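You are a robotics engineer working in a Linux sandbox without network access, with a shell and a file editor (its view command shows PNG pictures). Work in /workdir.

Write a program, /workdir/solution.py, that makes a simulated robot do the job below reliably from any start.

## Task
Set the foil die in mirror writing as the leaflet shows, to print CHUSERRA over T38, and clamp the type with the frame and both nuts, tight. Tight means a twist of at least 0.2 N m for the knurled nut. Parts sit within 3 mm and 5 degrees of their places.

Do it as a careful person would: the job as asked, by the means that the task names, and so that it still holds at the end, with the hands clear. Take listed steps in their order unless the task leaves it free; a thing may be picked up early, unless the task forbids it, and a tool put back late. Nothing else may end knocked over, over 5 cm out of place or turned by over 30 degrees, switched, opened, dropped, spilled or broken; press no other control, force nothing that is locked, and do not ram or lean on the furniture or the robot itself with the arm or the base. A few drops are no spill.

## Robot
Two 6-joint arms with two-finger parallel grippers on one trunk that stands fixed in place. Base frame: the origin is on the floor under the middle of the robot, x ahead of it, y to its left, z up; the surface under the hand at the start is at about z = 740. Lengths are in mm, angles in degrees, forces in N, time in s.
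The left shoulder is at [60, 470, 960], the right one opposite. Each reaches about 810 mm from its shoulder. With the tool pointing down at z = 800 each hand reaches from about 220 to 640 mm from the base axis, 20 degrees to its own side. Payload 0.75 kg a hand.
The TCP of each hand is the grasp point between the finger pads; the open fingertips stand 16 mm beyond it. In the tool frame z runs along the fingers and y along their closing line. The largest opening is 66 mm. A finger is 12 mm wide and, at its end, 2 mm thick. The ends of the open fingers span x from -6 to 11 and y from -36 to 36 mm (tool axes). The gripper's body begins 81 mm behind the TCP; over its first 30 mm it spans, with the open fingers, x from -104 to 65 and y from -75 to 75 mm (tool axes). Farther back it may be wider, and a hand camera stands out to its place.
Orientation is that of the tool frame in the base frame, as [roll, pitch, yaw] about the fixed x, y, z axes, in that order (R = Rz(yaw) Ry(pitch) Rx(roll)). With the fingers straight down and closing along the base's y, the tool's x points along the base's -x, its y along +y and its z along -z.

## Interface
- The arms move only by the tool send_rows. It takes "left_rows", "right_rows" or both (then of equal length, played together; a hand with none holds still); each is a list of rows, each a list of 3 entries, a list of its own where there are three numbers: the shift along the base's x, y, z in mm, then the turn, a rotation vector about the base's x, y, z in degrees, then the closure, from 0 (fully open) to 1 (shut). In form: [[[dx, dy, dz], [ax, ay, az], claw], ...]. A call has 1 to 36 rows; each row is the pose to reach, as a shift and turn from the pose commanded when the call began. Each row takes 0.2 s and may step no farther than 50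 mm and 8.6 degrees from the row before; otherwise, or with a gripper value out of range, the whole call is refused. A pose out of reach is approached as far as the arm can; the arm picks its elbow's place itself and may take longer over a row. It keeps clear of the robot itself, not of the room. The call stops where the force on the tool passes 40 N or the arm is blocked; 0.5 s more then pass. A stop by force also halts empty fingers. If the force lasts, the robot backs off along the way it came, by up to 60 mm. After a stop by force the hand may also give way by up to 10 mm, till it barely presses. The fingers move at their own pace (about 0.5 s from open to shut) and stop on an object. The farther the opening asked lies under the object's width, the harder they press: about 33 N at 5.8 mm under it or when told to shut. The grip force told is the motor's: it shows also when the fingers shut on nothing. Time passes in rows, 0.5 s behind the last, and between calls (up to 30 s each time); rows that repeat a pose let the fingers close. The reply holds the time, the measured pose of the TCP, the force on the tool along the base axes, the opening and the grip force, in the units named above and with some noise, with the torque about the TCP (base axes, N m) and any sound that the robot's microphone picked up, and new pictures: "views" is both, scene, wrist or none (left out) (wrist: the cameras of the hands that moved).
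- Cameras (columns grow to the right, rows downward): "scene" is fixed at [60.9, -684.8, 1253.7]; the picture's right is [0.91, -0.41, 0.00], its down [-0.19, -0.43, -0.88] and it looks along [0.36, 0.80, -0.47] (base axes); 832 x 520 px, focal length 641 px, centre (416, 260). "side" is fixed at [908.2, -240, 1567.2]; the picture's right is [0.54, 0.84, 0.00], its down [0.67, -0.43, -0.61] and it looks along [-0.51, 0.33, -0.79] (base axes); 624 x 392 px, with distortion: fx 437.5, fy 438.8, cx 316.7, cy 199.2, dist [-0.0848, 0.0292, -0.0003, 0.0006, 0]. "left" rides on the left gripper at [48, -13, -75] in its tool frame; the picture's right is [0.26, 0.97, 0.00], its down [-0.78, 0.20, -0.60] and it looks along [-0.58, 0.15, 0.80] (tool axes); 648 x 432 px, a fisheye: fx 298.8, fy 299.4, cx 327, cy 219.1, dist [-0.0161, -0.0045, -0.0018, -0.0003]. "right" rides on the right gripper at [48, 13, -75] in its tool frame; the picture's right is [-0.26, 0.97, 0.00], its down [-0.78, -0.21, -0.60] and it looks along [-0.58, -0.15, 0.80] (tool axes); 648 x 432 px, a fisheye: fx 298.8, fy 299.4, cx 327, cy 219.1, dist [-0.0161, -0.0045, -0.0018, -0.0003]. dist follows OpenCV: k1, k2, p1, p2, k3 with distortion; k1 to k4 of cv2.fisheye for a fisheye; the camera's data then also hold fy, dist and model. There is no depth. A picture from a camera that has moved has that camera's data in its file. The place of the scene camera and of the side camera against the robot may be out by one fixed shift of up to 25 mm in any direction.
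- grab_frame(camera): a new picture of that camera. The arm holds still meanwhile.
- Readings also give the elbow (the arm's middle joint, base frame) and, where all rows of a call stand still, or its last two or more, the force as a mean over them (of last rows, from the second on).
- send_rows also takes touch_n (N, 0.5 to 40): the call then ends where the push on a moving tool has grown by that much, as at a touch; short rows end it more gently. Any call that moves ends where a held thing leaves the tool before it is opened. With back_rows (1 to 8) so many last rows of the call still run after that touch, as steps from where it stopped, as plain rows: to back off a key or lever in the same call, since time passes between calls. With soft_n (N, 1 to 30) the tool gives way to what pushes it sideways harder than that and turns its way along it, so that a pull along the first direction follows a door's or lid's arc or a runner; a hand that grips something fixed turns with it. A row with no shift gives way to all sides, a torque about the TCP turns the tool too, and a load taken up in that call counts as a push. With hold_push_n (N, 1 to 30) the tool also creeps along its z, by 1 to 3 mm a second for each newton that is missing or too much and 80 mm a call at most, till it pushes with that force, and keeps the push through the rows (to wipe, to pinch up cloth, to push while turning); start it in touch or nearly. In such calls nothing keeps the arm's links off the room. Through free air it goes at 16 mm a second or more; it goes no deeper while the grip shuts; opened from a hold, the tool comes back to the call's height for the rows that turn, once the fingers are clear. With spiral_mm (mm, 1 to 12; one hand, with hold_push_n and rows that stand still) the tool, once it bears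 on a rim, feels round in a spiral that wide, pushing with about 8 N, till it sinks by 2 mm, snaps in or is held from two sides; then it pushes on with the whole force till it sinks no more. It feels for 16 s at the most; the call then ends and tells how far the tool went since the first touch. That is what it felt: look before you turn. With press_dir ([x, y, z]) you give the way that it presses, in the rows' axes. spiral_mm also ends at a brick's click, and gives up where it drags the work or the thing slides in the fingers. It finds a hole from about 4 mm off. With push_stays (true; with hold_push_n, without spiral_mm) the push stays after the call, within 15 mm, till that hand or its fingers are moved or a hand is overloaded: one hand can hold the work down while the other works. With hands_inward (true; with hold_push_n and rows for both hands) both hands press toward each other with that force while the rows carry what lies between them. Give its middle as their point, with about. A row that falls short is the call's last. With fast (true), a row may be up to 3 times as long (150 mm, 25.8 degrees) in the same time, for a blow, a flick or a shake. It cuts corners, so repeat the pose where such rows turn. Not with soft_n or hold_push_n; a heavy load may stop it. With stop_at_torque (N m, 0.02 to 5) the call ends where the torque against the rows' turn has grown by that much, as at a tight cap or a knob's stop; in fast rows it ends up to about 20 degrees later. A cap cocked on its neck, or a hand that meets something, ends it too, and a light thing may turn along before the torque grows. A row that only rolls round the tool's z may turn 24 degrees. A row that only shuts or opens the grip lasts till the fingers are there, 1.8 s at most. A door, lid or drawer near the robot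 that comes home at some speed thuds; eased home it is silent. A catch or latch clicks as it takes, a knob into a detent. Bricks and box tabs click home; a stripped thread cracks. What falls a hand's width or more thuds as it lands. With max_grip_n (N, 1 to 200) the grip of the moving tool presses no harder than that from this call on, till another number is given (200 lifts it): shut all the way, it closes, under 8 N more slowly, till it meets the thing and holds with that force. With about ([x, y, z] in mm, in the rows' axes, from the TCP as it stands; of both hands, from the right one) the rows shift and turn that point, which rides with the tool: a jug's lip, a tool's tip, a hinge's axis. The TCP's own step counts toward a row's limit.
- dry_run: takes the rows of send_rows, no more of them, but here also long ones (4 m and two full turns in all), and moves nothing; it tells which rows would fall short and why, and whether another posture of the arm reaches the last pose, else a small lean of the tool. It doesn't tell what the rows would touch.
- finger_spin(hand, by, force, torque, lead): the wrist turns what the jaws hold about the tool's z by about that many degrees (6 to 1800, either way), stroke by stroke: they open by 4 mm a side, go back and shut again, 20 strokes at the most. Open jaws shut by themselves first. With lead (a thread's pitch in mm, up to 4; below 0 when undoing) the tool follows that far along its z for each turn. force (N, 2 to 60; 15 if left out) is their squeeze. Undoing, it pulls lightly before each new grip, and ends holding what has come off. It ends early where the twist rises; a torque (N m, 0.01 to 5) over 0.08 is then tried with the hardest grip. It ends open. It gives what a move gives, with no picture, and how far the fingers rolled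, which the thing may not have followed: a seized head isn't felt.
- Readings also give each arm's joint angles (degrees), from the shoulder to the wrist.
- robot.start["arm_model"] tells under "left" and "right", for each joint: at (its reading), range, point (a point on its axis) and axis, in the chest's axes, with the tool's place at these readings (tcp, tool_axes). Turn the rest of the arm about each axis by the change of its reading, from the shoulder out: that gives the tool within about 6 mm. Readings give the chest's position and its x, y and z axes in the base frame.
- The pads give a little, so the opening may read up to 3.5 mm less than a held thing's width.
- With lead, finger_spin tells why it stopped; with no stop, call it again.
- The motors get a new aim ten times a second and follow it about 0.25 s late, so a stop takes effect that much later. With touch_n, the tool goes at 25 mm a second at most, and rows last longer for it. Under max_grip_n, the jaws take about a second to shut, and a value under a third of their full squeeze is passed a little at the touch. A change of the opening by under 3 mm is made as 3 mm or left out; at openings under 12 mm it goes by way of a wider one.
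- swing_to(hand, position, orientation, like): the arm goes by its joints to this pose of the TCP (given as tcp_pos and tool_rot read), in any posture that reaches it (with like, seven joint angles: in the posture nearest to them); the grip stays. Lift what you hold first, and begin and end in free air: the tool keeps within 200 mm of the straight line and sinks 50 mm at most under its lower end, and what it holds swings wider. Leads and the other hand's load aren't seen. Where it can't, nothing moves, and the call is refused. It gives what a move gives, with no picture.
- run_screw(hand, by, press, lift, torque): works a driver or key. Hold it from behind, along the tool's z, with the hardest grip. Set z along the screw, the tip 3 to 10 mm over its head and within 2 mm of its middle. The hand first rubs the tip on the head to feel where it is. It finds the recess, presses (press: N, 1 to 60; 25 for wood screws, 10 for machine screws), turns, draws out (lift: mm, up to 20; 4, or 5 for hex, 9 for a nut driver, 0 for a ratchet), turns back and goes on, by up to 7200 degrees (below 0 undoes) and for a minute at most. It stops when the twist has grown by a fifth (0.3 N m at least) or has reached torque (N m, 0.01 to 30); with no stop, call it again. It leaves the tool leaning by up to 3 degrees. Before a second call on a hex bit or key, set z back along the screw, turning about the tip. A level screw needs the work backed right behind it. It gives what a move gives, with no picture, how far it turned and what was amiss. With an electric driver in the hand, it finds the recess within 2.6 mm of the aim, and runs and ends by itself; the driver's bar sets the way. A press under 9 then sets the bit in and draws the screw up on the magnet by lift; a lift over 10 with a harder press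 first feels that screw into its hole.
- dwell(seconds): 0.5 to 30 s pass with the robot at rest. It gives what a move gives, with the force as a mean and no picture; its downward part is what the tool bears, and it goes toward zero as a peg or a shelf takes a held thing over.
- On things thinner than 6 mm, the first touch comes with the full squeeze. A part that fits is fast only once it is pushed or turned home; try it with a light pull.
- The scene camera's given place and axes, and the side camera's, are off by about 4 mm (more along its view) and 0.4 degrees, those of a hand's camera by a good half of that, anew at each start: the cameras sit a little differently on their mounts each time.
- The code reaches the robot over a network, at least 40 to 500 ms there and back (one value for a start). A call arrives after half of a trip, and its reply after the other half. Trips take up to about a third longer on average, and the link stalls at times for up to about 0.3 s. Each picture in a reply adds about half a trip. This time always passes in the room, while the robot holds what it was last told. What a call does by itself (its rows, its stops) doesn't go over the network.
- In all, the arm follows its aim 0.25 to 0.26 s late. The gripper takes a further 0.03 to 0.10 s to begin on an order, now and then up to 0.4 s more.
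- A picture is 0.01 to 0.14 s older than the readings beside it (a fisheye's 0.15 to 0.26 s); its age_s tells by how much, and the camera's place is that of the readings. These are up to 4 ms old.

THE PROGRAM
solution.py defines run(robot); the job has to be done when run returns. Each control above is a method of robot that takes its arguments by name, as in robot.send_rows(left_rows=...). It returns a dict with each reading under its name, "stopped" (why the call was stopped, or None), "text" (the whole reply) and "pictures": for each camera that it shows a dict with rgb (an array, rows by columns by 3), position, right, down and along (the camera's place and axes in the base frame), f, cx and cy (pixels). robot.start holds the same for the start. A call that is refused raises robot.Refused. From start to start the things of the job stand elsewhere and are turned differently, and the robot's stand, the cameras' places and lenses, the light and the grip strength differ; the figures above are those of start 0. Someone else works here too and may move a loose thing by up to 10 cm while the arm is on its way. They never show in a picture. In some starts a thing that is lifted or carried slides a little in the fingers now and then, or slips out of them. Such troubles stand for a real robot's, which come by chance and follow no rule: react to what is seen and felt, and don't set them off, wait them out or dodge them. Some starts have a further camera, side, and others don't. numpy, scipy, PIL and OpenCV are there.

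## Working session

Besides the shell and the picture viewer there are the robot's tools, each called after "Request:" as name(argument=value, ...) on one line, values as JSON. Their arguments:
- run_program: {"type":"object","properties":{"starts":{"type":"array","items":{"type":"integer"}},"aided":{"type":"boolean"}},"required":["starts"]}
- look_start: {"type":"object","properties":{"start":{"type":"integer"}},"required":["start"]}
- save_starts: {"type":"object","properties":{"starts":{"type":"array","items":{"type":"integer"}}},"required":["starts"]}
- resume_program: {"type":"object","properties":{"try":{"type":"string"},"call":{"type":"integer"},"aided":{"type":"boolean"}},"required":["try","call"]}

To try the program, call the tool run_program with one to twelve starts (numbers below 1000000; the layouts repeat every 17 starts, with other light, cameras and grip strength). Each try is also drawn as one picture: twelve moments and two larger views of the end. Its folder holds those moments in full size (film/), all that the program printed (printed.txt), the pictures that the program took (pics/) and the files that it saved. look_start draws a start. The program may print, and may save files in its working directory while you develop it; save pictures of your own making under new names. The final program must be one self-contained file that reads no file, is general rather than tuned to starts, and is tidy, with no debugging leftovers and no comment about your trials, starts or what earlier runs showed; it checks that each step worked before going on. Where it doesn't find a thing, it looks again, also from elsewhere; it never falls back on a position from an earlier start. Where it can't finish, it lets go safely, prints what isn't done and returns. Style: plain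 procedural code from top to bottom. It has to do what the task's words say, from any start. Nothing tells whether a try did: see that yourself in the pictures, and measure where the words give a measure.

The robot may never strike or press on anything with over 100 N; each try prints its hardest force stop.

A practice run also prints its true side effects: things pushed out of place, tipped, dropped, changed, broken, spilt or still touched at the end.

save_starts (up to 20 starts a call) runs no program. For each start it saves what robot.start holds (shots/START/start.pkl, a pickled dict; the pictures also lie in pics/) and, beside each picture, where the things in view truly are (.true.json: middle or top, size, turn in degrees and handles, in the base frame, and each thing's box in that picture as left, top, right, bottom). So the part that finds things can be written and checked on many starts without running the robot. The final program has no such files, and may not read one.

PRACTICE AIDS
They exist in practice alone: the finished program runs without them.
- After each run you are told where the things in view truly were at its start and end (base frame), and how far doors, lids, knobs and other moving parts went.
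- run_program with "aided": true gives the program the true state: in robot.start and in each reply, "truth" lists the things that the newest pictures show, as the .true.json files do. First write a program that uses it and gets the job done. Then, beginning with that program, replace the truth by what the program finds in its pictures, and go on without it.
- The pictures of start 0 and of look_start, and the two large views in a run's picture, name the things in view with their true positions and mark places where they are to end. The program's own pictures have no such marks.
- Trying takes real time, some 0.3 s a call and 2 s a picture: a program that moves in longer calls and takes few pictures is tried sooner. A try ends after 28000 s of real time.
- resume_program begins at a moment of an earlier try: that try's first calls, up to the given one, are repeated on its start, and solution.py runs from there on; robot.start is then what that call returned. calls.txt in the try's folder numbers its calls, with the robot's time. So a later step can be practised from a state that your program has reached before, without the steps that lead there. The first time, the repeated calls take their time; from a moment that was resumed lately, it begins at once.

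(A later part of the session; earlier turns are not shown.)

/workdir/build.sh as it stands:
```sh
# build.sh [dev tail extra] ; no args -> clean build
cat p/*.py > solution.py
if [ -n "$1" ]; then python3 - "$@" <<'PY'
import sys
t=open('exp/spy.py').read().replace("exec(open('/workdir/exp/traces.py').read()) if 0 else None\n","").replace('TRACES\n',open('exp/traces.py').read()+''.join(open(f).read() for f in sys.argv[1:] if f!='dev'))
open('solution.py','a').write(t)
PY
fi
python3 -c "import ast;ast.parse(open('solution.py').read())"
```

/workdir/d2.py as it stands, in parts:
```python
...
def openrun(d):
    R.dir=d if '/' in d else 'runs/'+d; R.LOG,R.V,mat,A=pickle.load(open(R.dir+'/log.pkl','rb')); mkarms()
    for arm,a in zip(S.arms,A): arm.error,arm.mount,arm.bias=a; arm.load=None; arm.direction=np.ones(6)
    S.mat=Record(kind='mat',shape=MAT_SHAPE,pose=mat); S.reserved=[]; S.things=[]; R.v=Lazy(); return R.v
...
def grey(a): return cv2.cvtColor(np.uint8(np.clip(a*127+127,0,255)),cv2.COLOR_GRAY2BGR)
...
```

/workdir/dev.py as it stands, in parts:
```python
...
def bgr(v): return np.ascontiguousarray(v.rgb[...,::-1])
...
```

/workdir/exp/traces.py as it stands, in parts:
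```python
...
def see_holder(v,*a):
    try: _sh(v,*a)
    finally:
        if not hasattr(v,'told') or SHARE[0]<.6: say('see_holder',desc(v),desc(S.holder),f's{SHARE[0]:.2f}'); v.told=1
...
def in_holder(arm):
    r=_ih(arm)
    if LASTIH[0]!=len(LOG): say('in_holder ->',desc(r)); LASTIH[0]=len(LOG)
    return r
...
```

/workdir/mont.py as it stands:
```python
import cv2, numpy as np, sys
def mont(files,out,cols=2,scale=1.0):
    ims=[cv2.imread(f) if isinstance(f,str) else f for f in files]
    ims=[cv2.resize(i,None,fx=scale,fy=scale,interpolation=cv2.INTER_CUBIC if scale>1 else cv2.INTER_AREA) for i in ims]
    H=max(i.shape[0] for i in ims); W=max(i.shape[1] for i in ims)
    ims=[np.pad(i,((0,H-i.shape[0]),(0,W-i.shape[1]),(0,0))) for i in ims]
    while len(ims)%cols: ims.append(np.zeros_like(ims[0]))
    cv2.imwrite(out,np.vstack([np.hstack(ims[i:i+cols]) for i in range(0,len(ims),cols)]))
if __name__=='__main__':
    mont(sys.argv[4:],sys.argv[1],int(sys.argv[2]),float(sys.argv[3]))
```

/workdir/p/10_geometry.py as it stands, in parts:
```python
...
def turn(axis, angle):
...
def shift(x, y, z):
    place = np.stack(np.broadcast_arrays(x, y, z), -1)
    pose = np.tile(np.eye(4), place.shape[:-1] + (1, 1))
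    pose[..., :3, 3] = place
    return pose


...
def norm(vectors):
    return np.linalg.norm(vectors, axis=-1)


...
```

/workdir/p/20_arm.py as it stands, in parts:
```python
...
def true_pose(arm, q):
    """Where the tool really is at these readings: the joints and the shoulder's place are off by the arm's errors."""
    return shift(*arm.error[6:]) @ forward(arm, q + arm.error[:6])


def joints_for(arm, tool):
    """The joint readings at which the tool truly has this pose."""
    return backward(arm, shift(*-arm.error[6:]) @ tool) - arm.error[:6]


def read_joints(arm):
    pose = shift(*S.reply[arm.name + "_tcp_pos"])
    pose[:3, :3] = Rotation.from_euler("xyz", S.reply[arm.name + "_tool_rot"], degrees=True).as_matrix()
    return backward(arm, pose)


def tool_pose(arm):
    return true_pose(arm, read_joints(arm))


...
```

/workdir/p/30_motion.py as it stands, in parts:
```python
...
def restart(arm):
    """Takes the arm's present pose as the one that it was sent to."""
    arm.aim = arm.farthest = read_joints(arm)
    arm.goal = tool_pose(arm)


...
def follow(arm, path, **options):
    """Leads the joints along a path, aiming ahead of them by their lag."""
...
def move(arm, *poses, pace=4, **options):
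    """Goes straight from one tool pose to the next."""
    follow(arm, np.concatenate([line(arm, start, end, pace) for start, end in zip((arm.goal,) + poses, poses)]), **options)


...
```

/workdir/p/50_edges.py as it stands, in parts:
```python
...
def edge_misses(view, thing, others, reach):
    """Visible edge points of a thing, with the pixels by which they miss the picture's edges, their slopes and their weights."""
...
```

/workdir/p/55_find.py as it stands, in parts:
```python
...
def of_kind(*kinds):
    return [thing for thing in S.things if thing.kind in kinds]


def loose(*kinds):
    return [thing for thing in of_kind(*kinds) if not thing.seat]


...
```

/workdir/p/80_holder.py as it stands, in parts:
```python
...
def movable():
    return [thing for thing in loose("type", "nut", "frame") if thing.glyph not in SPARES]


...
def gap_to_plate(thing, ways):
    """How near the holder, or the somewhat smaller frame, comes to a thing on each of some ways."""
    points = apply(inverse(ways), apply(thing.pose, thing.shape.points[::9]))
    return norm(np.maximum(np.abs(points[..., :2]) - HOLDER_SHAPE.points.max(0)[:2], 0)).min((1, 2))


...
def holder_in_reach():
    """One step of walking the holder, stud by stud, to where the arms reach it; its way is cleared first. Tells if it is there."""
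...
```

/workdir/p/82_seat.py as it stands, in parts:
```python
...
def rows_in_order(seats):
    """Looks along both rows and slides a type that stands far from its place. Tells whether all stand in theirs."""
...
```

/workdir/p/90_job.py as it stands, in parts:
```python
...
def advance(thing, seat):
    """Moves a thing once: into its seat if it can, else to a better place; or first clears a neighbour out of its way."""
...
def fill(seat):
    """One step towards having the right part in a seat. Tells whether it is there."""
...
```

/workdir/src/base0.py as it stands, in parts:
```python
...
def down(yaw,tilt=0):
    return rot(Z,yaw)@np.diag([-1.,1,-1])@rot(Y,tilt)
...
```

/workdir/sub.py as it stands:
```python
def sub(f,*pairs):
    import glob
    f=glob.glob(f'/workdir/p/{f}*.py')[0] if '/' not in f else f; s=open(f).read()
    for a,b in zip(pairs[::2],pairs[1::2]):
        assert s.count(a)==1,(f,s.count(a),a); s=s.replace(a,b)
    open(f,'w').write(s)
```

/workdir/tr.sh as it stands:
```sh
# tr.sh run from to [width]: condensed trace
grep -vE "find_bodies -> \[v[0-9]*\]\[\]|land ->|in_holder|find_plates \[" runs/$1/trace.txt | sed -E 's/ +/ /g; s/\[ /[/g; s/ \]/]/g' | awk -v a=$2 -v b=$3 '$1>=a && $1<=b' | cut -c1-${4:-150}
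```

```bash
cd /workdir && cat dev.py exp/spy.py exp/x_res.py; ls; ls runs | tail -30; df -h . | tail -1
```

```text
import glob,pickle,sys,time,json,os
import mont
exec(compile(''.join(open(f).read() for f in sorted(glob.glob('p/*.py'))),'solution','exec'))
np.set_printoptions(precision=2,suppress=True,linewidth=170)
DATA={int(f.split('start')[1].split('/')[0]):f for f in sorted(glob.glob('runs/01[23]_start*/log.pkl'))}
def mkarms():
    S.arms=[Record(name=n,side=s,shoulder=np.array([60,470*s,960.]),error=np.zeros(9),trim=np.zeros(6),direction=np.zeros(6),closure=0.,aim=np.zeros(6)) for n,s in(('left',1),('right',-1))]
def load(st):
    start,LOG=pickle.load(open(DATA[st],'rb')); mkarms(); S.reply=start; V=[]; T={}
    for arm in S.arms:
        arm.mount=inverse(tool_pose(arm))@given_pose(start['pictures'][arm.name]); arm.mat_colour=(0,0); V.append(new_view(arm,10)); V[-1].phase=0; V[-1].truth=start['truth']
    parks=0
    for k,kw,b,r in LOG:
        S.reply=r
        for arm in S.arms:
            if arm.name in r.get('pictures',{}): V.append(new_view(arm,10)); V[-1].phase=1 if parks<2 else 2 if parks<4 else 3; V[-1].truth=r['truth']
            if k=='send_rows' and arm.name+'_rows' in kw and 'views' not in kw and norm(np.array(r[arm.name+'_tcp_pos'])-[300,330*arm.side,960])<8: parks+=1
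    return V
def truths(V):
    T={}
    for v in V:
        for t in v.truth: T[(t['name'],tuple(t['centre']))]=t
    return list(T.values())
def bgr(v): return np.ascontiguousarray(v.rgb[...,::-1])
NAMES={'three':'3','eight':'8','six':'6'}
def tthing(t):
    n=t['name']; c=t['centre']; P=shift(c[0],c[1],t['foot_top_z'][0])@turn(Z,t['yaw'])
    if n=='type board': return Record(kind='mat',shape=MAT_SHAPE,pose=shift(c[0],c[1],MAT)@turn(Z,t['yaw']+90),t=t,glyph=None)
    if n=='type holder': return Record(kind='holder',shape=HOLDER_SHAPE,pose=P,t=t,glyph=None)
    if n=='clamp frame': return Record(kind='frame',shape=FRAME_SHAPE,pose=P,t=t,glyph=None)
    if n=='knurled nut': return Record(kind='nut',shape=NUT_SHAPE,pose=P,t=t,glyph=None)
    if n.endswith(' type'):
        g=n.split()[1]; g=NAMES.get(g,g.upper()); return Record(kind='type',glyph=g,shape=TYPE_SHAPES[g],pose=P,t=t)
def tthings(v): return [x for x in map(tthing,v.truth) if x]
def overlay(v,things,sc=2,col=(0,255,0),im=None,allpts=False):
    if im is None: im=cv2.resize(bgr(v),None,fx=sc,fy=sc,interpolation=cv2.INTER_CUBIC)
    for th in things:
        P,o,_,w=edge_misses(v,th,[x for x in things if x is not th],3)
        for p,ww in zip(project(v,P),w): cv2.circle(im,tuple(np.round(((p+.5)*sc-.5)*8).astype(int)),6,col if ww>.3 else (0,0,255),-1,cv2.LINE_AA,3)
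    return im
def setup(st,fine=True):
    V=load(st); C=sorted([v for v in V if v.phase<3],key=lambda v:v.arm.name); S.things=[]
    for arm in S.arms: fit_mount(arm,[v for v in C if v.arm is arm])
    for v in V: v.pose=true_pose(v.arm,v.q)@v.arm.mount; v.clear=clear_of_fingers(v,4)
    S.mat=Record(shape=MAT_SHAPE,pose=find_mat_roughly(V[:4]),kind='mat'); calibrate_roughly(C)
    if fine: calibrate(C,[S.mat])
    for v in V: v.pose=true_pose(v.arm,v.q)@v.arm.mount
    return V,C
def camerr(st,V):
    K,A=pickle.load(open(f'v/cam{st}.pkl','rb')); G=S.mat.pose@inverse([a[1] for a in A if a[0]['name']=='type board'][0])
    return G,np.array([difference(true_pose(v.arm,v.q)@shift(0,0,40),G@k[2]@inverse(v.arm.mount)@shift(0,0,40)) for v,k in zip(V,K) if k[3]>.6 and k[6]==3])


# ================================================================ DEV TAIL
import pickle, time, traceback
np.set_printoptions(precision=1, suppress=True, linewidth=200)
import types as _t; Record.__module__='types'; _t.Record=Record
class Unp(pickle.Unpickler):
    def find_class(s,m,n): return Record if n in('Record','SimpleNamespace') else super().find_class(m,n)
LOG=[]; TR=open('trace.txt','w'); NPIC=[0]; TRUTH={}; DEPTH=[0]; VIEWS=[]
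def say(*a): print('%4d %4.0f'%(len(LOG),S.reply['clock']),'  '*DEPTH[0],*a,file=TR,flush=True)
class Spy:
    def __init__(s,r): s.r=r
    def __getattr__(s,k):
        f=getattr(s.r,k)
        if not callable(f) or k=='Refused': return f
        def g(**kw):
            r=f(**kw)
            LOG.append((k,kw,{a:b for a,b in r.items() if a!='pictures'}))
            if r.get('truth'): TRUTH['now']=r['truth']
            if r['stopped']: say('STOPPED',r['stopped'])
            if 'out of reach' in r['text']: say('SHORT',[l for l in r['text'].split('\n') if 'out of reach' in l])
            return r
        return g
NAMES={'three':'3','eight':'8','six':'6'}
def tname(t):
    n=t['name']
    return NAMES.get(n.split()[1],n.split()[1].upper()) if n.endswith(' type') else n.split()[-1]
def cen(y): return y.pose[:3,3]+y.pose[:3,2]*dict(type=14,nut=5,holder=20,frame=4)[y.kind]
def desc(x,cmp=True):
    if isinstance(x,Record):
        if hasattr(x,'shape'):
            s=f"<{x.glyph or x.kind} {cen(x)} yaw {heading(x.pose):.1f} lean {lean(x.pose):.0f}"
            T=[t for t in TRUTH.get('now',[]) if (t['name'].endswith(' type') if x.kind=='type' else tname(t)==x.kind)]
            t=min(T,key=lambda t:norm(cen(x)-t['centre']),default=None)
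            if cmp and t and norm(cen(x)-t['centre'])<25: s+=f" |{tname(t)} d{cen(x)-t['centre']} yaw {t['yaw']:.0f} tilt {t['tilt']}"
            return s+'>'
        if hasattr(x,'shoulder'): return x.name
        if hasattr(x,'twist'): return f"plan({x.arm.name} w{x.width} j{x.jaws} th{180-lean(x.grip):.0f} tw{norm(difference(x.twist,np.eye(4))[:3]):.0f} {'SEAT' if x.seat else 'put'})"
        if hasattr(x,'ways'): return 'seat '+x.name
        if hasattr(x,'rgb'): return f'v{x.n}'
    if isinstance(x,np.ndarray): return str(x[:3,3]) if x.shape==(4,4) else str(x) if x.size<7 else '..'
    if isinstance(x,list): return '['+' '.join(desc(y) for y in x)+']'
    if callable(x): return 'f'
    return f'{x:.2f}' if isinstance(x,float) else str(x)
def trace(name,pre=False,post=None):
    f=globals()[name]
    def g(*a,**k):
        if pre: say(name,*map(desc,a)); DEPTH[0]+=1
        t0=time.time()
        try: r=f(*a,**k)
        except Exception as e: say(name,'raises',repr(e)); raise
        finally: DEPTH[0]-=pre
        if post: say(name,'->',post(r,*a),'(%.0fs)'%(time.time()-t0) if not pre and time.time()-t0>2 else '')
        return r
    globals()[name]=g
_nv=new_view
def new_view(arm,margin=3):
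    v=_nv(arm,margin); v.n=len(VIEWS); cv2.imwrite(f'v{v.n}.png',v.rgb[...,::-1],[cv2.IMWRITE_PNG_COMPRESSION,1])
    VIEWS.append(dict(arm=arm.name,q=v.q,opening=v.opening,pose=v.pose,focal=v.focal,centre=v.centre,lens=v.lens,mount=arm.mount,colour=arm.mat_colour,truth=TRUTH.get('now'),call=len(LOG),
        things=[(t.kind,t.glyph,t.pose,bool(t.seat),t is arm.load) for t in S.things],hold=getattr(arm,'hold',None)))
    return v
def snap(tag):
    keep=Record(things=S.things,arms=S.arms,mat=S.mat,errors=S.errors,holder=S.holder,frame=S.frame,reserved=S.reserved)
    puts=[(t.seat,t.seat.put) for t in S.things if t.seat]
    for s,_ in puts: s.put=None
    pickle.dump(keep,open(f'state_{tag}.pkl','wb'))
    for s,p in puts: s.put=p
exec(open('/workdir/exp/traces.py').read()) if 0 else None
TRACES
_dj=do_job
def do_job():
    try: _dj(); say('DONE')
    except Exception: say(traceback.format_exc()[-1500:]); raise
_run=run
def run(robot):
    if robot.start.get('truth'): TRUTH['now']=robot.start['truth']
    try: _run(Spy(robot))
    except Exception: print(traceback.format_exc()[-1200:])
    finally:
        pickle.dump((LOG,VIEWS,S.mat.pose,[(a.error,a.mount,a.bias) for a in S.arms]),open('log.pkl','wb'))
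def load_state(f):
    keep=Unp(open(f,'rb')).load(); S.things,S.arms,S.mat,S.errors,S.holder=keep.things,keep.arms,keep.mat,keep.errors,keep.holder
    S.frame=of_kind('frame')[0]; S.reserved=getattr(keep,'reserved',[])
    for k,v in dict(target=None,moved=False).items(): vars(S.holder).setdefault(k,v)
    types=type_seats(); frame,*nuts=clamp_seats()
    for t in S.things:
        if t.seat: t.seat=min([s for s in types+[frame]+nuts if s.kind==t.kind],key=lambda s:norm(s.pose[:3,3]-t.seat.pose[:3,3]))
    return types,frame,nuts
def tru(name):
    return [(t['centre'],t['yaw'],t['tilt']) for t in TRUTH.get('now',[]) if name in t['name']]
def resume(f):
    types,frame,nuts=load_state(f)
    persist("bringing the holder within reach", holder_in_reach)
    if any(t.seat for t in of_kind('frame')): globals()['rows_in_order']=lambda s:True
    if not any(t.seat for t in S.things): types=type_seats()
    set_die(types,frame,nuts)
armfit.py
both.sh
build.sh
cams13.pkl
cams13_1.0.pkl
cams13_2.2.pkl
d2.py
dev.py
dims.py
e1.py
exp
mont.py
p
p_old3
p_old5
p_old6
p_old7
p_old8
pics
plot.py
res.sh
runs
shots
solution.py
src
start0
sub.py
t.py
t1.py
tbod.py
tcal.py
tcalls.py
tcam.py
tend.py
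tfin.py
tfin2.py
tfind.py
tgl.py
tgl2.py
tins.py
tlag.py
tload.py
tmem.py
tmod.py
tmod2.py
tr.sh
tseat.py
tslip.py
tsurv.py
tsv.py
tt.sh
v
018_start5
019_start5
020_start5
021_start5
022_start5
023_start1
023_start10
023_start11
023_start12
023_start13
023_start2
023_start3
023_start4
023_start6
023_start7
023_start8
023_start9
024_start0
024_start10
024_start12
024_start13
024_start14
024_start15
024_start16
024_start2
024_start3
024_start7
024_start8
024_start9
025_start0
/dev/vda        252G  8.2G   74G  10% /
```

```bash
cd /workdir && cat exp/slip.py && cat runs/025_start0/printed.txt | head -60; cat runs/025_start0/trace.txt | head -40; cat tcalls.py tslip.py
```

```text
import numpy as np
GRIP=10
def run(robot):
    r=robot.send_rows(right_rows=[[[0,0,0],[0,0,0],1.0]]*2,max_grip_n=GRIP)
    print(r['clock'],r['right_grip_width'],r['right_finger_force'])
    import pickle
    rows=pickle.load(open('/workdir/v/rows180.pkl','rb'))
    r=robot.send_rows(right_rows=rows,views='both')
    print(r['clock'],r['right_grip_width'],r['right_finger_force'],r['stopped'],r['right_tcp_pos'])
    print([(t['centre'],t['tilt']) for t in r['truth'] if t['name']=='letter r type'])
623.4 15.5 9.9
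626.3 0.0 23.3 stopped in row 9 (right hand): the held thing left the tool; the commanded pose is now the measured one [334.2, 28.8, 809.7]
[([331.0, 31.0, 762.0], 0), ([360.0, 322.0, 762.0], 0)]
from d2 import *
import sys
v=openrun(sys.argv[1])
for i in range(int(sys.argv[2])-1,int(sys.argv[3])):
    k,kw,r=R.LOG[i]
    a='right' if 'right_rows' in kw or kw.get('hand')=='right' else 'left'
    rows=kw.get(a+'_rows')
    print(i+1,a[0],k[:5],len(rows) if rows else '', (np.array(rows[-1][0]),np.array(rows[-1][1]),round(rows[-1][2],2)) if rows else '','->',np.array(r[a+'_tcp_pos']),np.array(r[a+'_tool_rot']),'F',np.array(r[a+'_force']),'w',r[a+'_grip_width'],(r['stopped'] or '')[:18])
import pickle,glob,sys,numpy as np,types,re
class Rec: pass
types.Record=Rec
for f in sorted(glob.glob('runs/0*/log.pkl')):
    if len(sys.argv)>1 and not any(a in f for a in sys.argv[1:]): continue
    try: D=pickle.load(open(f,'rb'))
    except Exception as e: continue
    if len(D)!=4: continue
    LOG=D[0]
    for i,(k,kw,r) in enumerate(LOG):
        if r['stopped'] and 'left the tool' in r['stopped']:
            arm='left' if 'left_rows' in kw else 'right'
            p=np.array(r[arm+'_tcp_pos'])
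            before=next((LOG[j][2]['truth'] for j in range(i-1,-1,-1) if LOG[j][2].get('truth')),None)
            after=next((LOG[j][2]['truth'] for j in range(i+1,len(LOG)) if LOG[j][2].get('truth')),None)
            ch=[]
            if before and after:
                for a in after:
                    if not any(b['name']==a['name'] and np.linalg.norm(np.subtract(b['centre'],a['centre']))<2 for b in before):
                        ch.append((a['name'],a['centre'],a['tilt']))
            print(f.split('/')[1],i+1,arm,p,r[arm+'_tool_rot'],'w',LOG[i-1][2][arm+'_grip_width'],'F',LOG[i-1][2][arm+'_finger_force'],r['stopped'][:18],len(kw[arm+'_rows']),re.findall('heard.*',r['text']),ch)cat: runs/025_start0/trace.txt: No such file or directory
```

```bash
cd /workdir && python3 tslip.py 023 024 2>&1 | cut -c1-250
```

```text
023_start6 548 right [445.3  17.1 844.8] [-173.7, 20.8, -113.5] w 14.9 F 32.8 stopped in row 10  13 [] [('figure eight type', [522.0, -42.0, 754.0], 90)]
023_start6 667 right [513.2 -43.3 809.5] [180.0, 20.8, 178.3] w 14.9 F 33.3 stopped in row 11  11 [] [('figure eight type', [490.0, -46.0, 754.0], 90)]
023_start6 687 right [487.3 -44.2 794.1] [164.5, 1.2, 166.9] w 16.1 F 32.8 stopped in row 7 ( 11 [] [('figure eight type', [489.0, -37.0, 754.0], 90)]
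024_start0 180 right [334.4  27.1 806.5] [-180.0, 7.4, -115.8] w 15.1 F 32.5 stopped in row 9 ( 11 ['heard: thud'] [('letter r type', [184.0, 2.0, 53.0], 90)]
024_start15 451 left [511.4 263.  792.3] [-178.8, 4.5, 38.6] w 59.4 F 33.2 stopped in row 9 ( 11 [] []
024_start15 471 left [506.4 235.2 830.1] [178.3, 1.1, 43.7] w 59.4 F 32.7 stopped in row 8 ( 21 [] [('clamp frame', [506.0, 271.0, 752.0], 0)]
024_start16 351 right [425.7 -80.  838.2] [178.0, 17.8, -105.2] w 59.4 F 32.8 stopped in row 19  25 [] [('clamp frame', [424.0, -43.0, 785.0], 22), ('type board', [390.0, -117.0, 744.0], 0)]
024_start2 240 right [ 460.4 -126.6  853.5] [-179.0, 24.9, 156.6] w 15.0 F 25.2 stopped in row 9 ( 36 [] [('letter h type', [526.0, -85.0, 758.0], 103)]
024_start2 670 left [453.6  32.4 828.4] [179.0, 19.1, 81.6] w 59.5 F 24.7 stopped in row 6 ( 20 [] [('letter t type', [483.0, 29.0, 777.0], 9), ('clamp frame', [444.0, 32.0, 793.0], 0)]
```

```bash
cd /workdir && python3 - <<'EOF'
from sub import sub
# motion: grip force, both arms lose track, relax
sub('30',
'''UP = np.array([0, 0, 1.0])
''','''UP = np.array([0, 0, 1.0])
GENTLE, FIRM = 10, 200  # limits of the grip in N; a part that slips out of a gentle grip is not flung away
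''',
'''def play(arm, aims, **options):''','''def lose_track():
    """A stop sets the motors of both arms to new aims, which are known only roughly."""
    for arm in S.arms:
        restart(arm)
        arm.astray = True


def play(arm, aims, **options):''',
'''            restart(arm)
            arm.astray = True
            raise Mishap''','''            lose_track()
            raise Mishap''',
'''def eased(share):''','''def relax(arm):
    """Takes the strain out of the joints, so that the hand stays where it is when it is set free."""
    arm.direction, arm.farthest = np.zeros(6), read_joints(arm)
    follow(arm, [arm.farthest])


def eased(share):''',
'''def set_jaws(arm, width):''','''def set_jaws(arm, width, force=FIRM):''',
'''    if closure != arm.closure:
        arm.closure = closure
        play(arm, [arm.aim] * 2)''','''    if (closure, force) != (arm.closure, arm.force):
        arm.closure, arm.force = closure, force
        play(arm, [arm.aim] * 2, max_grip_n=force)''')
sub('90','closure=0.0, mat_colour','closure=0.0, force=FIRM, mat_colour')
sub('84','''    restart(arm)
    arm.astray = True
''','''    lose_track()
''')
sub('45','(14, 16, 15, 12, 13, 14, 15, 14, 12, 13, 13, 14, 15)','(14.3, 15.7, 14.7, 12.1, 13.3, 14.5, 15.4, 14, 12, 13, 13, 14, 15)')
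sub('55',
'''    """Refits a thing from each of some poses and keeps the best outcome, with some favour for the first."""''',
'''    """Refits a thing from each of some poses and keeps the outcome where most edge points agree, with some favour for the first."""''',
'''        trials.append((share + (0 if trials else favour), share, thing.pose))''',
'''        count = len(edge_misses(views[0], thing, [], 2)[0])
        trials.append((count * (share + (0 if trials else favour)), share, thing.pose))''',
'''def match_face(body, view, glyphs, reach=12):
    """The glyph that a type's face shows best: how well, by how much better than the next, which, and the type's pose."""''',
'''def match_face(guess, view, glyphs, reach=12):
    """The glyph that a type near a pose shows best: how well, by how much better than the next, which, and the type's pose."""''',
'pose = body.pose @ turn(Z, yaw)\n        points','pose = guess @ turn(Z, yaw)\n        points',
'match_face(body, view, WIDTHS) for','match_face(body.pose, view, WIDTHS) for')
sub('75',
'match_face(thing, view, WIDTHS)','match_face(thing.pose, view, WIDTHS)',
'def close_on(arm, tool, width):','def close_on(arm, tool, width, force=FIRM):',
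'return abs(set_jaws(arm, 0) + 0.9 - width) < 2.8','return abs(set_jaws(arm, 0, force) + 0.8 - width) < 2.8',
'''    start = tool_pose(arm)[:3, 3]
    for _ in range(3):
        missing = (start + step - tool_pose(arm)[:3, 3]) * [1, 1, 0]
        if norm(missing) > tolerance:
            move(arm, shift(*missing) @ arm.goal)
    move(arm, tool_pose(arm))
    return (tool_pose(arm)[:3, 3] - start) * [1, 1, 0]''',
'''    start = tool_pose(arm)
    end = shift(*step) @ start
    for _ in range(3):
        if norm((end - tool_pose(arm))[:2, 3]) > tolerance:
            move(arm, true_pose(arm, joints_for(arm, arm.goal) + joints_for(arm, end) - read_joints(arm)))
    relax(arm)
    return (tool_pose(arm) - start)[:3, 3] * [1, 1, 0]''',
'if not close_on(arm, tool, plan.width):','if not close_on(arm, tool, plan.width, FIRM if thing is S.frame else GENTLE):',
'(7, 5, 3, 2, 2), 0.03, axes','(7, 5, 3, 2, 2), 0.06, axes',
'''    """Opens the fingers and draws them back. Gives a view of what they have left."""
    set_jaws''','''    """Opens the fingers and draws them back. Gives a view of what they have left."""
    relax(arm)
    set_jaws''',
'''    """After a mishap: lifts the hands clear, sets down what they still hold, and looks for what they have lost and for the holder."""
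''','''    """After a mishap: lifts the hands clear, sets down what they still hold, and looks for what they have lost and for the holder."""
    S.lined_up = False
''')
sub('80',
'''    """The nearest place on the mat where the arms reach both studs, with the least in the way."""''',
'''    """The nearest place on the mat where the arms reach both studs, with the least in the way. It slides hardest lengthwise."""''',
'''    for thing in loose("type", "nut", "frame"):
        gap''','''    cost += 2 * np.abs((inverse(S.holder.pose) @ poses)[:, 0, 3])
    for thing in loose("type", "nut", "frame"):
        gap''')
sub('82',
'''PRESS = -2.5  # and is aimed this far under the pocket's floor
''','''PRESS = -2.5  # and is aimed this far under the pocket's floor
GAP = 0.4  # between two types in a row
''',
'''        edge = sum(WIDTHS[glyph] + 0.6 for glyph in text) / 2''','''        edge = sum(WIDTHS[glyph] + GAP for glyph in text) / 2''',
'''                          pose=shift(edge - 0.3 - WIDTHS[glyph] / 2, row, POCKET_FLOOR), wall=1 if S.holder.pose[0, 1] < 0 else -1,
                          snug=min(0.4 + 0.6 * index, 1.3), last=last, tolerance=2.2)''',
'''                          pose=shift(edge - (WIDTHS[glyph] + GAP) / 2, row, POCKET_FLOOR), wall=1 if S.holder.pose[0, 1] < 0 else -1,
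                          last=last, tolerance=2.2)''',
'edge -= WIDTHS[glyph] + 0.6','edge -= WIDTHS[glyph] + GAP',
'''    see_holder(view, (S.holder.pose @ pose)[:3, 3])
''','''    see_holder(view, (S.holder.pose @ pose)[:3, 3])
    set_jaws(arm, 0)
''',
'''    """Takes the load over a pose in the holder, and looks how both lie."""''','''    """Takes the load over a pose in the holder, looks how both lie, and grips it firmly."""''',
'< POCKET_FLOOR + 3\n','< POCKET_FLOOR + 4.3\n',
'''    for beyond in () if seat.last else (1, 2.5, 4):
        if down() and in_holder(arm)[0, 3] < seat.pose[0, 3] + seat.snug - 1.6:
            move(arm, upright(entry), upright(seat.snug + beyond), pace=1.5)''',
'''    for beyond in () if seat.last else (1.5, 3, 4.5):
        if down() and in_holder(arm)[0, 3] < seat.pose[0, 3] - 1.2:
            move(arm, upright(entry), upright(beyond), pace=1.5)''',
'''        score, _, _, pose = match_face(thing, view, [thing.glyph], 15)
        spot, eye = (inverse(S.holder.pose @ thing.seat.pose) @ [pose, view.pose])[:, :3, 3]''',
'''        seat = S.holder.pose @ thing.seat.pose
        score, _, _, pose = match_face(seat @ shift(-2.5, 0, 0), view, [thing.glyph], 14)
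        spot, eye = (inverse(seat) @ [pose, view.pose])[:, :3, 3]''')
sub('84','''    frame.pose = S.holder.pose @ seat.pose
    if sits_at''','''    frame.pose, S.lined_up = S.holder.pose @ seat.pose, False
    if sits_at''')
sub('90',
'''def strays(seat):
    """The types and nuts that lie loose on the holder. Types that follow an empty seat in its row are in its way, and count as such."""
    for thing in of_kind("type"):
        if thing.seat and thing.seat.pose[1, 3] == seat.pose[1, 3] and thing.seat.pose[0, 3] < seat.pose[0, 3]:
            thing.seat = None
    return [thing for thing in movable() if thing is not S.frame and gap_to_plate(thing, S.holder.pose[None, None])[0] == 0]
''','''def give_way(seat):
    """Counts as loose what keeps a type from its empty seat: the types that follow it in its row, and the frame."""
    for thing in of_kind("type", "frame"):
        if thing is S.frame or thing.seat and thing.seat.pose[1, 3] == seat.pose[1, 3] and thing.seat.pose[0, 3] < seat.pose[0, 3]:
            thing.seat = None


def holder_is_clear():
    """Tells whether nothing lies loose on the holder. If anything does, it moves one thing to the mat, the frame first."""
    strays = [thing for thing in movable() if gap_to_plate(thing, S.holder.pose[None, None])[0] == 0]
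    if strays:
        advance(S.frame if S.frame in strays else strays[0], None)
    return not strays
''',
'''    if not holder_in_reach():
        return False
    if any(thing.seat is seat for thing in S.things):
        return True
    spot, in_the_way = (S.holder.pose @ seat.pose)[:3, 3], strays(seat)
''','''    filled = any(thing.seat is seat for thing in S.things)
    if seat.kind == "type" and not filled:
        give_way(seat)
    if not holder_in_reach() or not holder_is_clear():
        return False
    if filled:
        return True
    spot = (S.holder.pose @ seat.pose)[:3, 3]
''',
'''    if in_the_way:
        advance(in_the_way[0], None)
    elif matching:''','''    if matching:''',
'''def persist(what''','''def cover_rows(types, seat):
    """One step towards having the frame down over both rows, which are checked before, after, and after any mishap."""
    S.lined_up = S.lined_up or rows_in_order(types)
    return S.lined_up and fill(seat)


def persist(what''',
'''    persist("lining up the type", rows_in_order, types)
    for seat in (frame, *nuts):
''','''    persist("lining up the type and putting on the frame", cover_rows, types, frame)
    for seat in nuts:
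''',
'''S.robot, S.reply, S.things, S.reserved, S.task = robot, robot.start, [], [], "finding the parts"''',
'''S.robot, S.reply, S.things, S.reserved, S.lined_up, S.task = robot, robot.start, [], [], False, "finding the parts"''')
EOF
bash build.sh dev
bash tr.sh 024_start16 335 400 170 | head -40
```

```text
 337 1174 pick -> True width 59.4 (16s)
 337 1174 put_down left plan(left w60.0 j66.0 th0 tw0 put)
 339 1183 see_load -> v114 <frame [379.8 45.6 796.2] yaw -149.8 lean 1 |frame d[-0.2 0.6 0.2] yaw -150 tilt 2> hold [0.6 -0.4 18.6] 
 343 1194 still_there -> True v115 <frame [390.8 52.7 752.] yaw -150.1 lean 0 |frame d[-0.2 0.7 0.] yaw -150 tilt 0> 
 343 1194 advance <frame [390.8 52.7 752.] yaw -150.1 lean 0 |frame d[-0.2 0.7 0.] yaw -150 tilt 0> seat the frame
 343 1194 plan_move -> plan(right w60.0 j66.0 th20 tw0 SEAT) 
 346 1208 still_there -> True v116 <frame [389.2 52.4 752.] yaw -150.0 lean 0 |frame d[-1.8 0.4 -0.] yaw -150 tilt 0> 
 350 1219 pick -> True width 59.4 (15s)
 350 1219 seat_frame right seat the frame 0
 351 1219 STOPPED stopped in row 19 (right hand): the held thing left the tool; the commanded pose is now the measured one
 351 1224 seat_frame raises Mishap('stopped in row 19 (right hand): the held thing left the tool; the commanded pose is now the measured one')
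 351 1224 advance raises Mishap('stopped in row 19 (right hand): the held thing left the tool; the commanded pose is now the measured one')
 351 1224 recover
 354 1228 find_again <frame [423.8 -80.2 752.] yaw -103.4 lean 4>
 357 1242 locate <frame [423.8 -80.2 752.] yaw -103.4 lean 4> [v117 v118 v119]
 357 1242 find_plate -> False <frame [423.8 -80.2 752.] yaw -103.4 lean 4> 
 357 1242 find_plate -> False <frame [423.8 -80.2 752.] yaw -103.4 lean 4> 
 386 1333 find_plate -> False <frame [423.8 -80.2 752.] yaw -103.4 lean 4> 
 386 1333 find_plate -> True <frame [627.4 92.1 794.1] yaw -85.6 lean 1> 
 386 1333 find_again <holder [384.6 -117. 767.8] yaw -89.6 lean 0 |holder d[-0.4 0. -0.2] yaw -90 tilt 0>
 389 1348 locate <holder [384.6 -117. 767.8] yaw -89.6 lean 0 |holder d[-0.4 0. -0.2] yaw -90 tilt 0> [v144 v145 v146]
 389 1348 find_plate -> True <holder [384.6 -116.2 768.] yaw -89.8 lean 0 |holder d[-0.4 0.8 -0.] yaw -90 tilt 0> 
 389 1348 advance <frame [627.4 92.1 794.1] yaw -85.6 lean 1> seat the frame
 389 1348 plan_move -> None 
 389 1348 plan_clearing <frame [627.4 92.1 794.1] yaw -85.6 lean 1> seat the frame
 389 1348 rake_frame
 389 1348 rake_frame raises Unfinished('the frame is out of reach')
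 389 1348 advance raises Unfinished('the frame is out of reach')
 389 1348 Traceback (most recent call last):
```

```bash
cd /workdir && cat mont.py && python3 - <<'EOF'
from d2 import *
v=openrun('024_start16')
ims=[bgr(v[n]) for n in (117,118,119,144)]
cv2.imwrite('v/m.png',np.vstack([np.hstack(ims[:2]),np.hstack(ims[2:])]))
EOF
```

```text
import cv2, numpy as np, sys
def mont(files,out,cols=2,scale=1.0):
    ims=[cv2.imread(f) if isinstance(f,str) else f for f in files]
    ims=[cv2.resize(i,None,fx=scale,fy=scale,interpolation=cv2.INTER_CUBIC if scale>1 else cv2.INTER_AREA) for i in ims]
    H=max(i.shape[0] for i in ims); W=max(i.shape[1] for i in ims)
    ims=[np.pad(i,((0,H-i.shape[0]),(0,W-i.shape[1]),(0,0))) for i in ims]
    while len(ims)%cols: ims.append(np.zeros_like(ims[0]))
    cv2.imwrite(out,np.vstack([np.hstack(ims[i:i+cols]) for i in range(0,len(ims),cols)]))
if __name__=='__main__':
    mont(sys.argv[4:],sys.argv[1],int(sys.argv[2]),float(sys.argv[3]))
```

View /workdir/v/m.png

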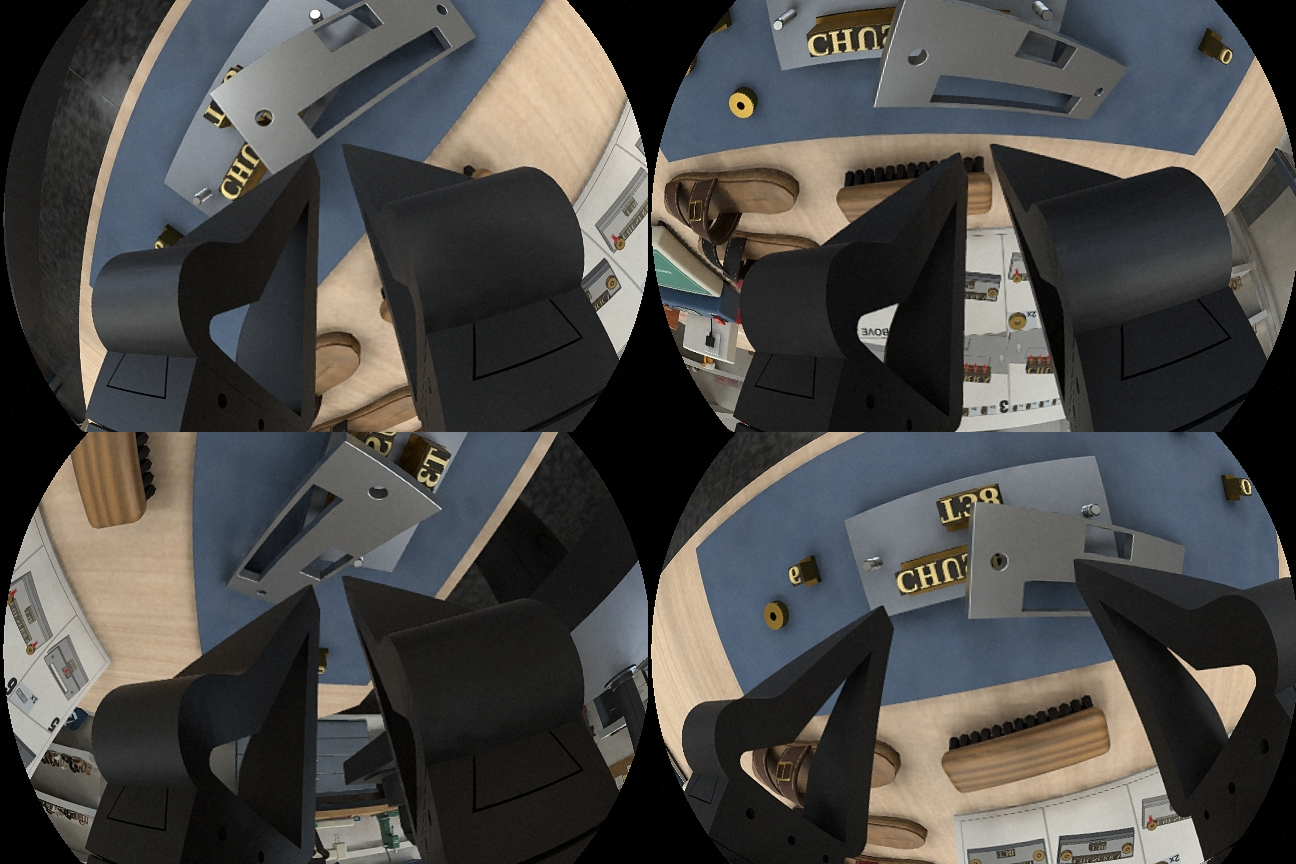

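```bash
cd /workdir && diff -r p_old8 p | grep -c '^[<>]' && grep -n "lose_track\|relax\|GENTLE\|lined_up" p/*.py | cut -c1-140 && python3 - <<'EOF'
from d2 import *
v=openrun('024_start16')
ims=[grey(v[n].steel.astype(np.float32)) for n in (117,118,119,144)]
cv2.imwrite('v/m.png',np.vstack([np.hstack(ims[:2]),np.hstack(ims[2:])]))
EOF
```

```text
141
p/30_motion.py:6:GENTLE, FIRM = 10, 200  # limits of the grip in N; a part that slips out of a gentle grip is not flung away
p/30_motion.py:23:def lose_track():
p/30_motion.py:45:            lose_track()
p/30_motion.py:60:def relax(arm):
p/75_handle.py:53:    relax(arm)
p/75_handle.py:69:    if not close_on(arm, tool, plan.width, FIRM if thing is S.frame else GENTLE):
p/75_handle.py:96:    relax(arm)
p/75_handle.py:145:    S.lined_up = False
p/84_clamp.py:27:    lose_track()
p/84_clamp.py:64:    frame.pose, S.lined_up = S.holder.pose @ seat.pose, False
p/90_job.py:74:    S.lined_up = S.lined_up or rows_in_order(types)
p/90_job.py:75:    return S.lined_up and fill(seat)
p/90_job.py:119:    S.robot, S.reply, S.things, S.reserved, S.lined_up, S.task = robot, robot.start, [], [], False, "finding the parts"
```

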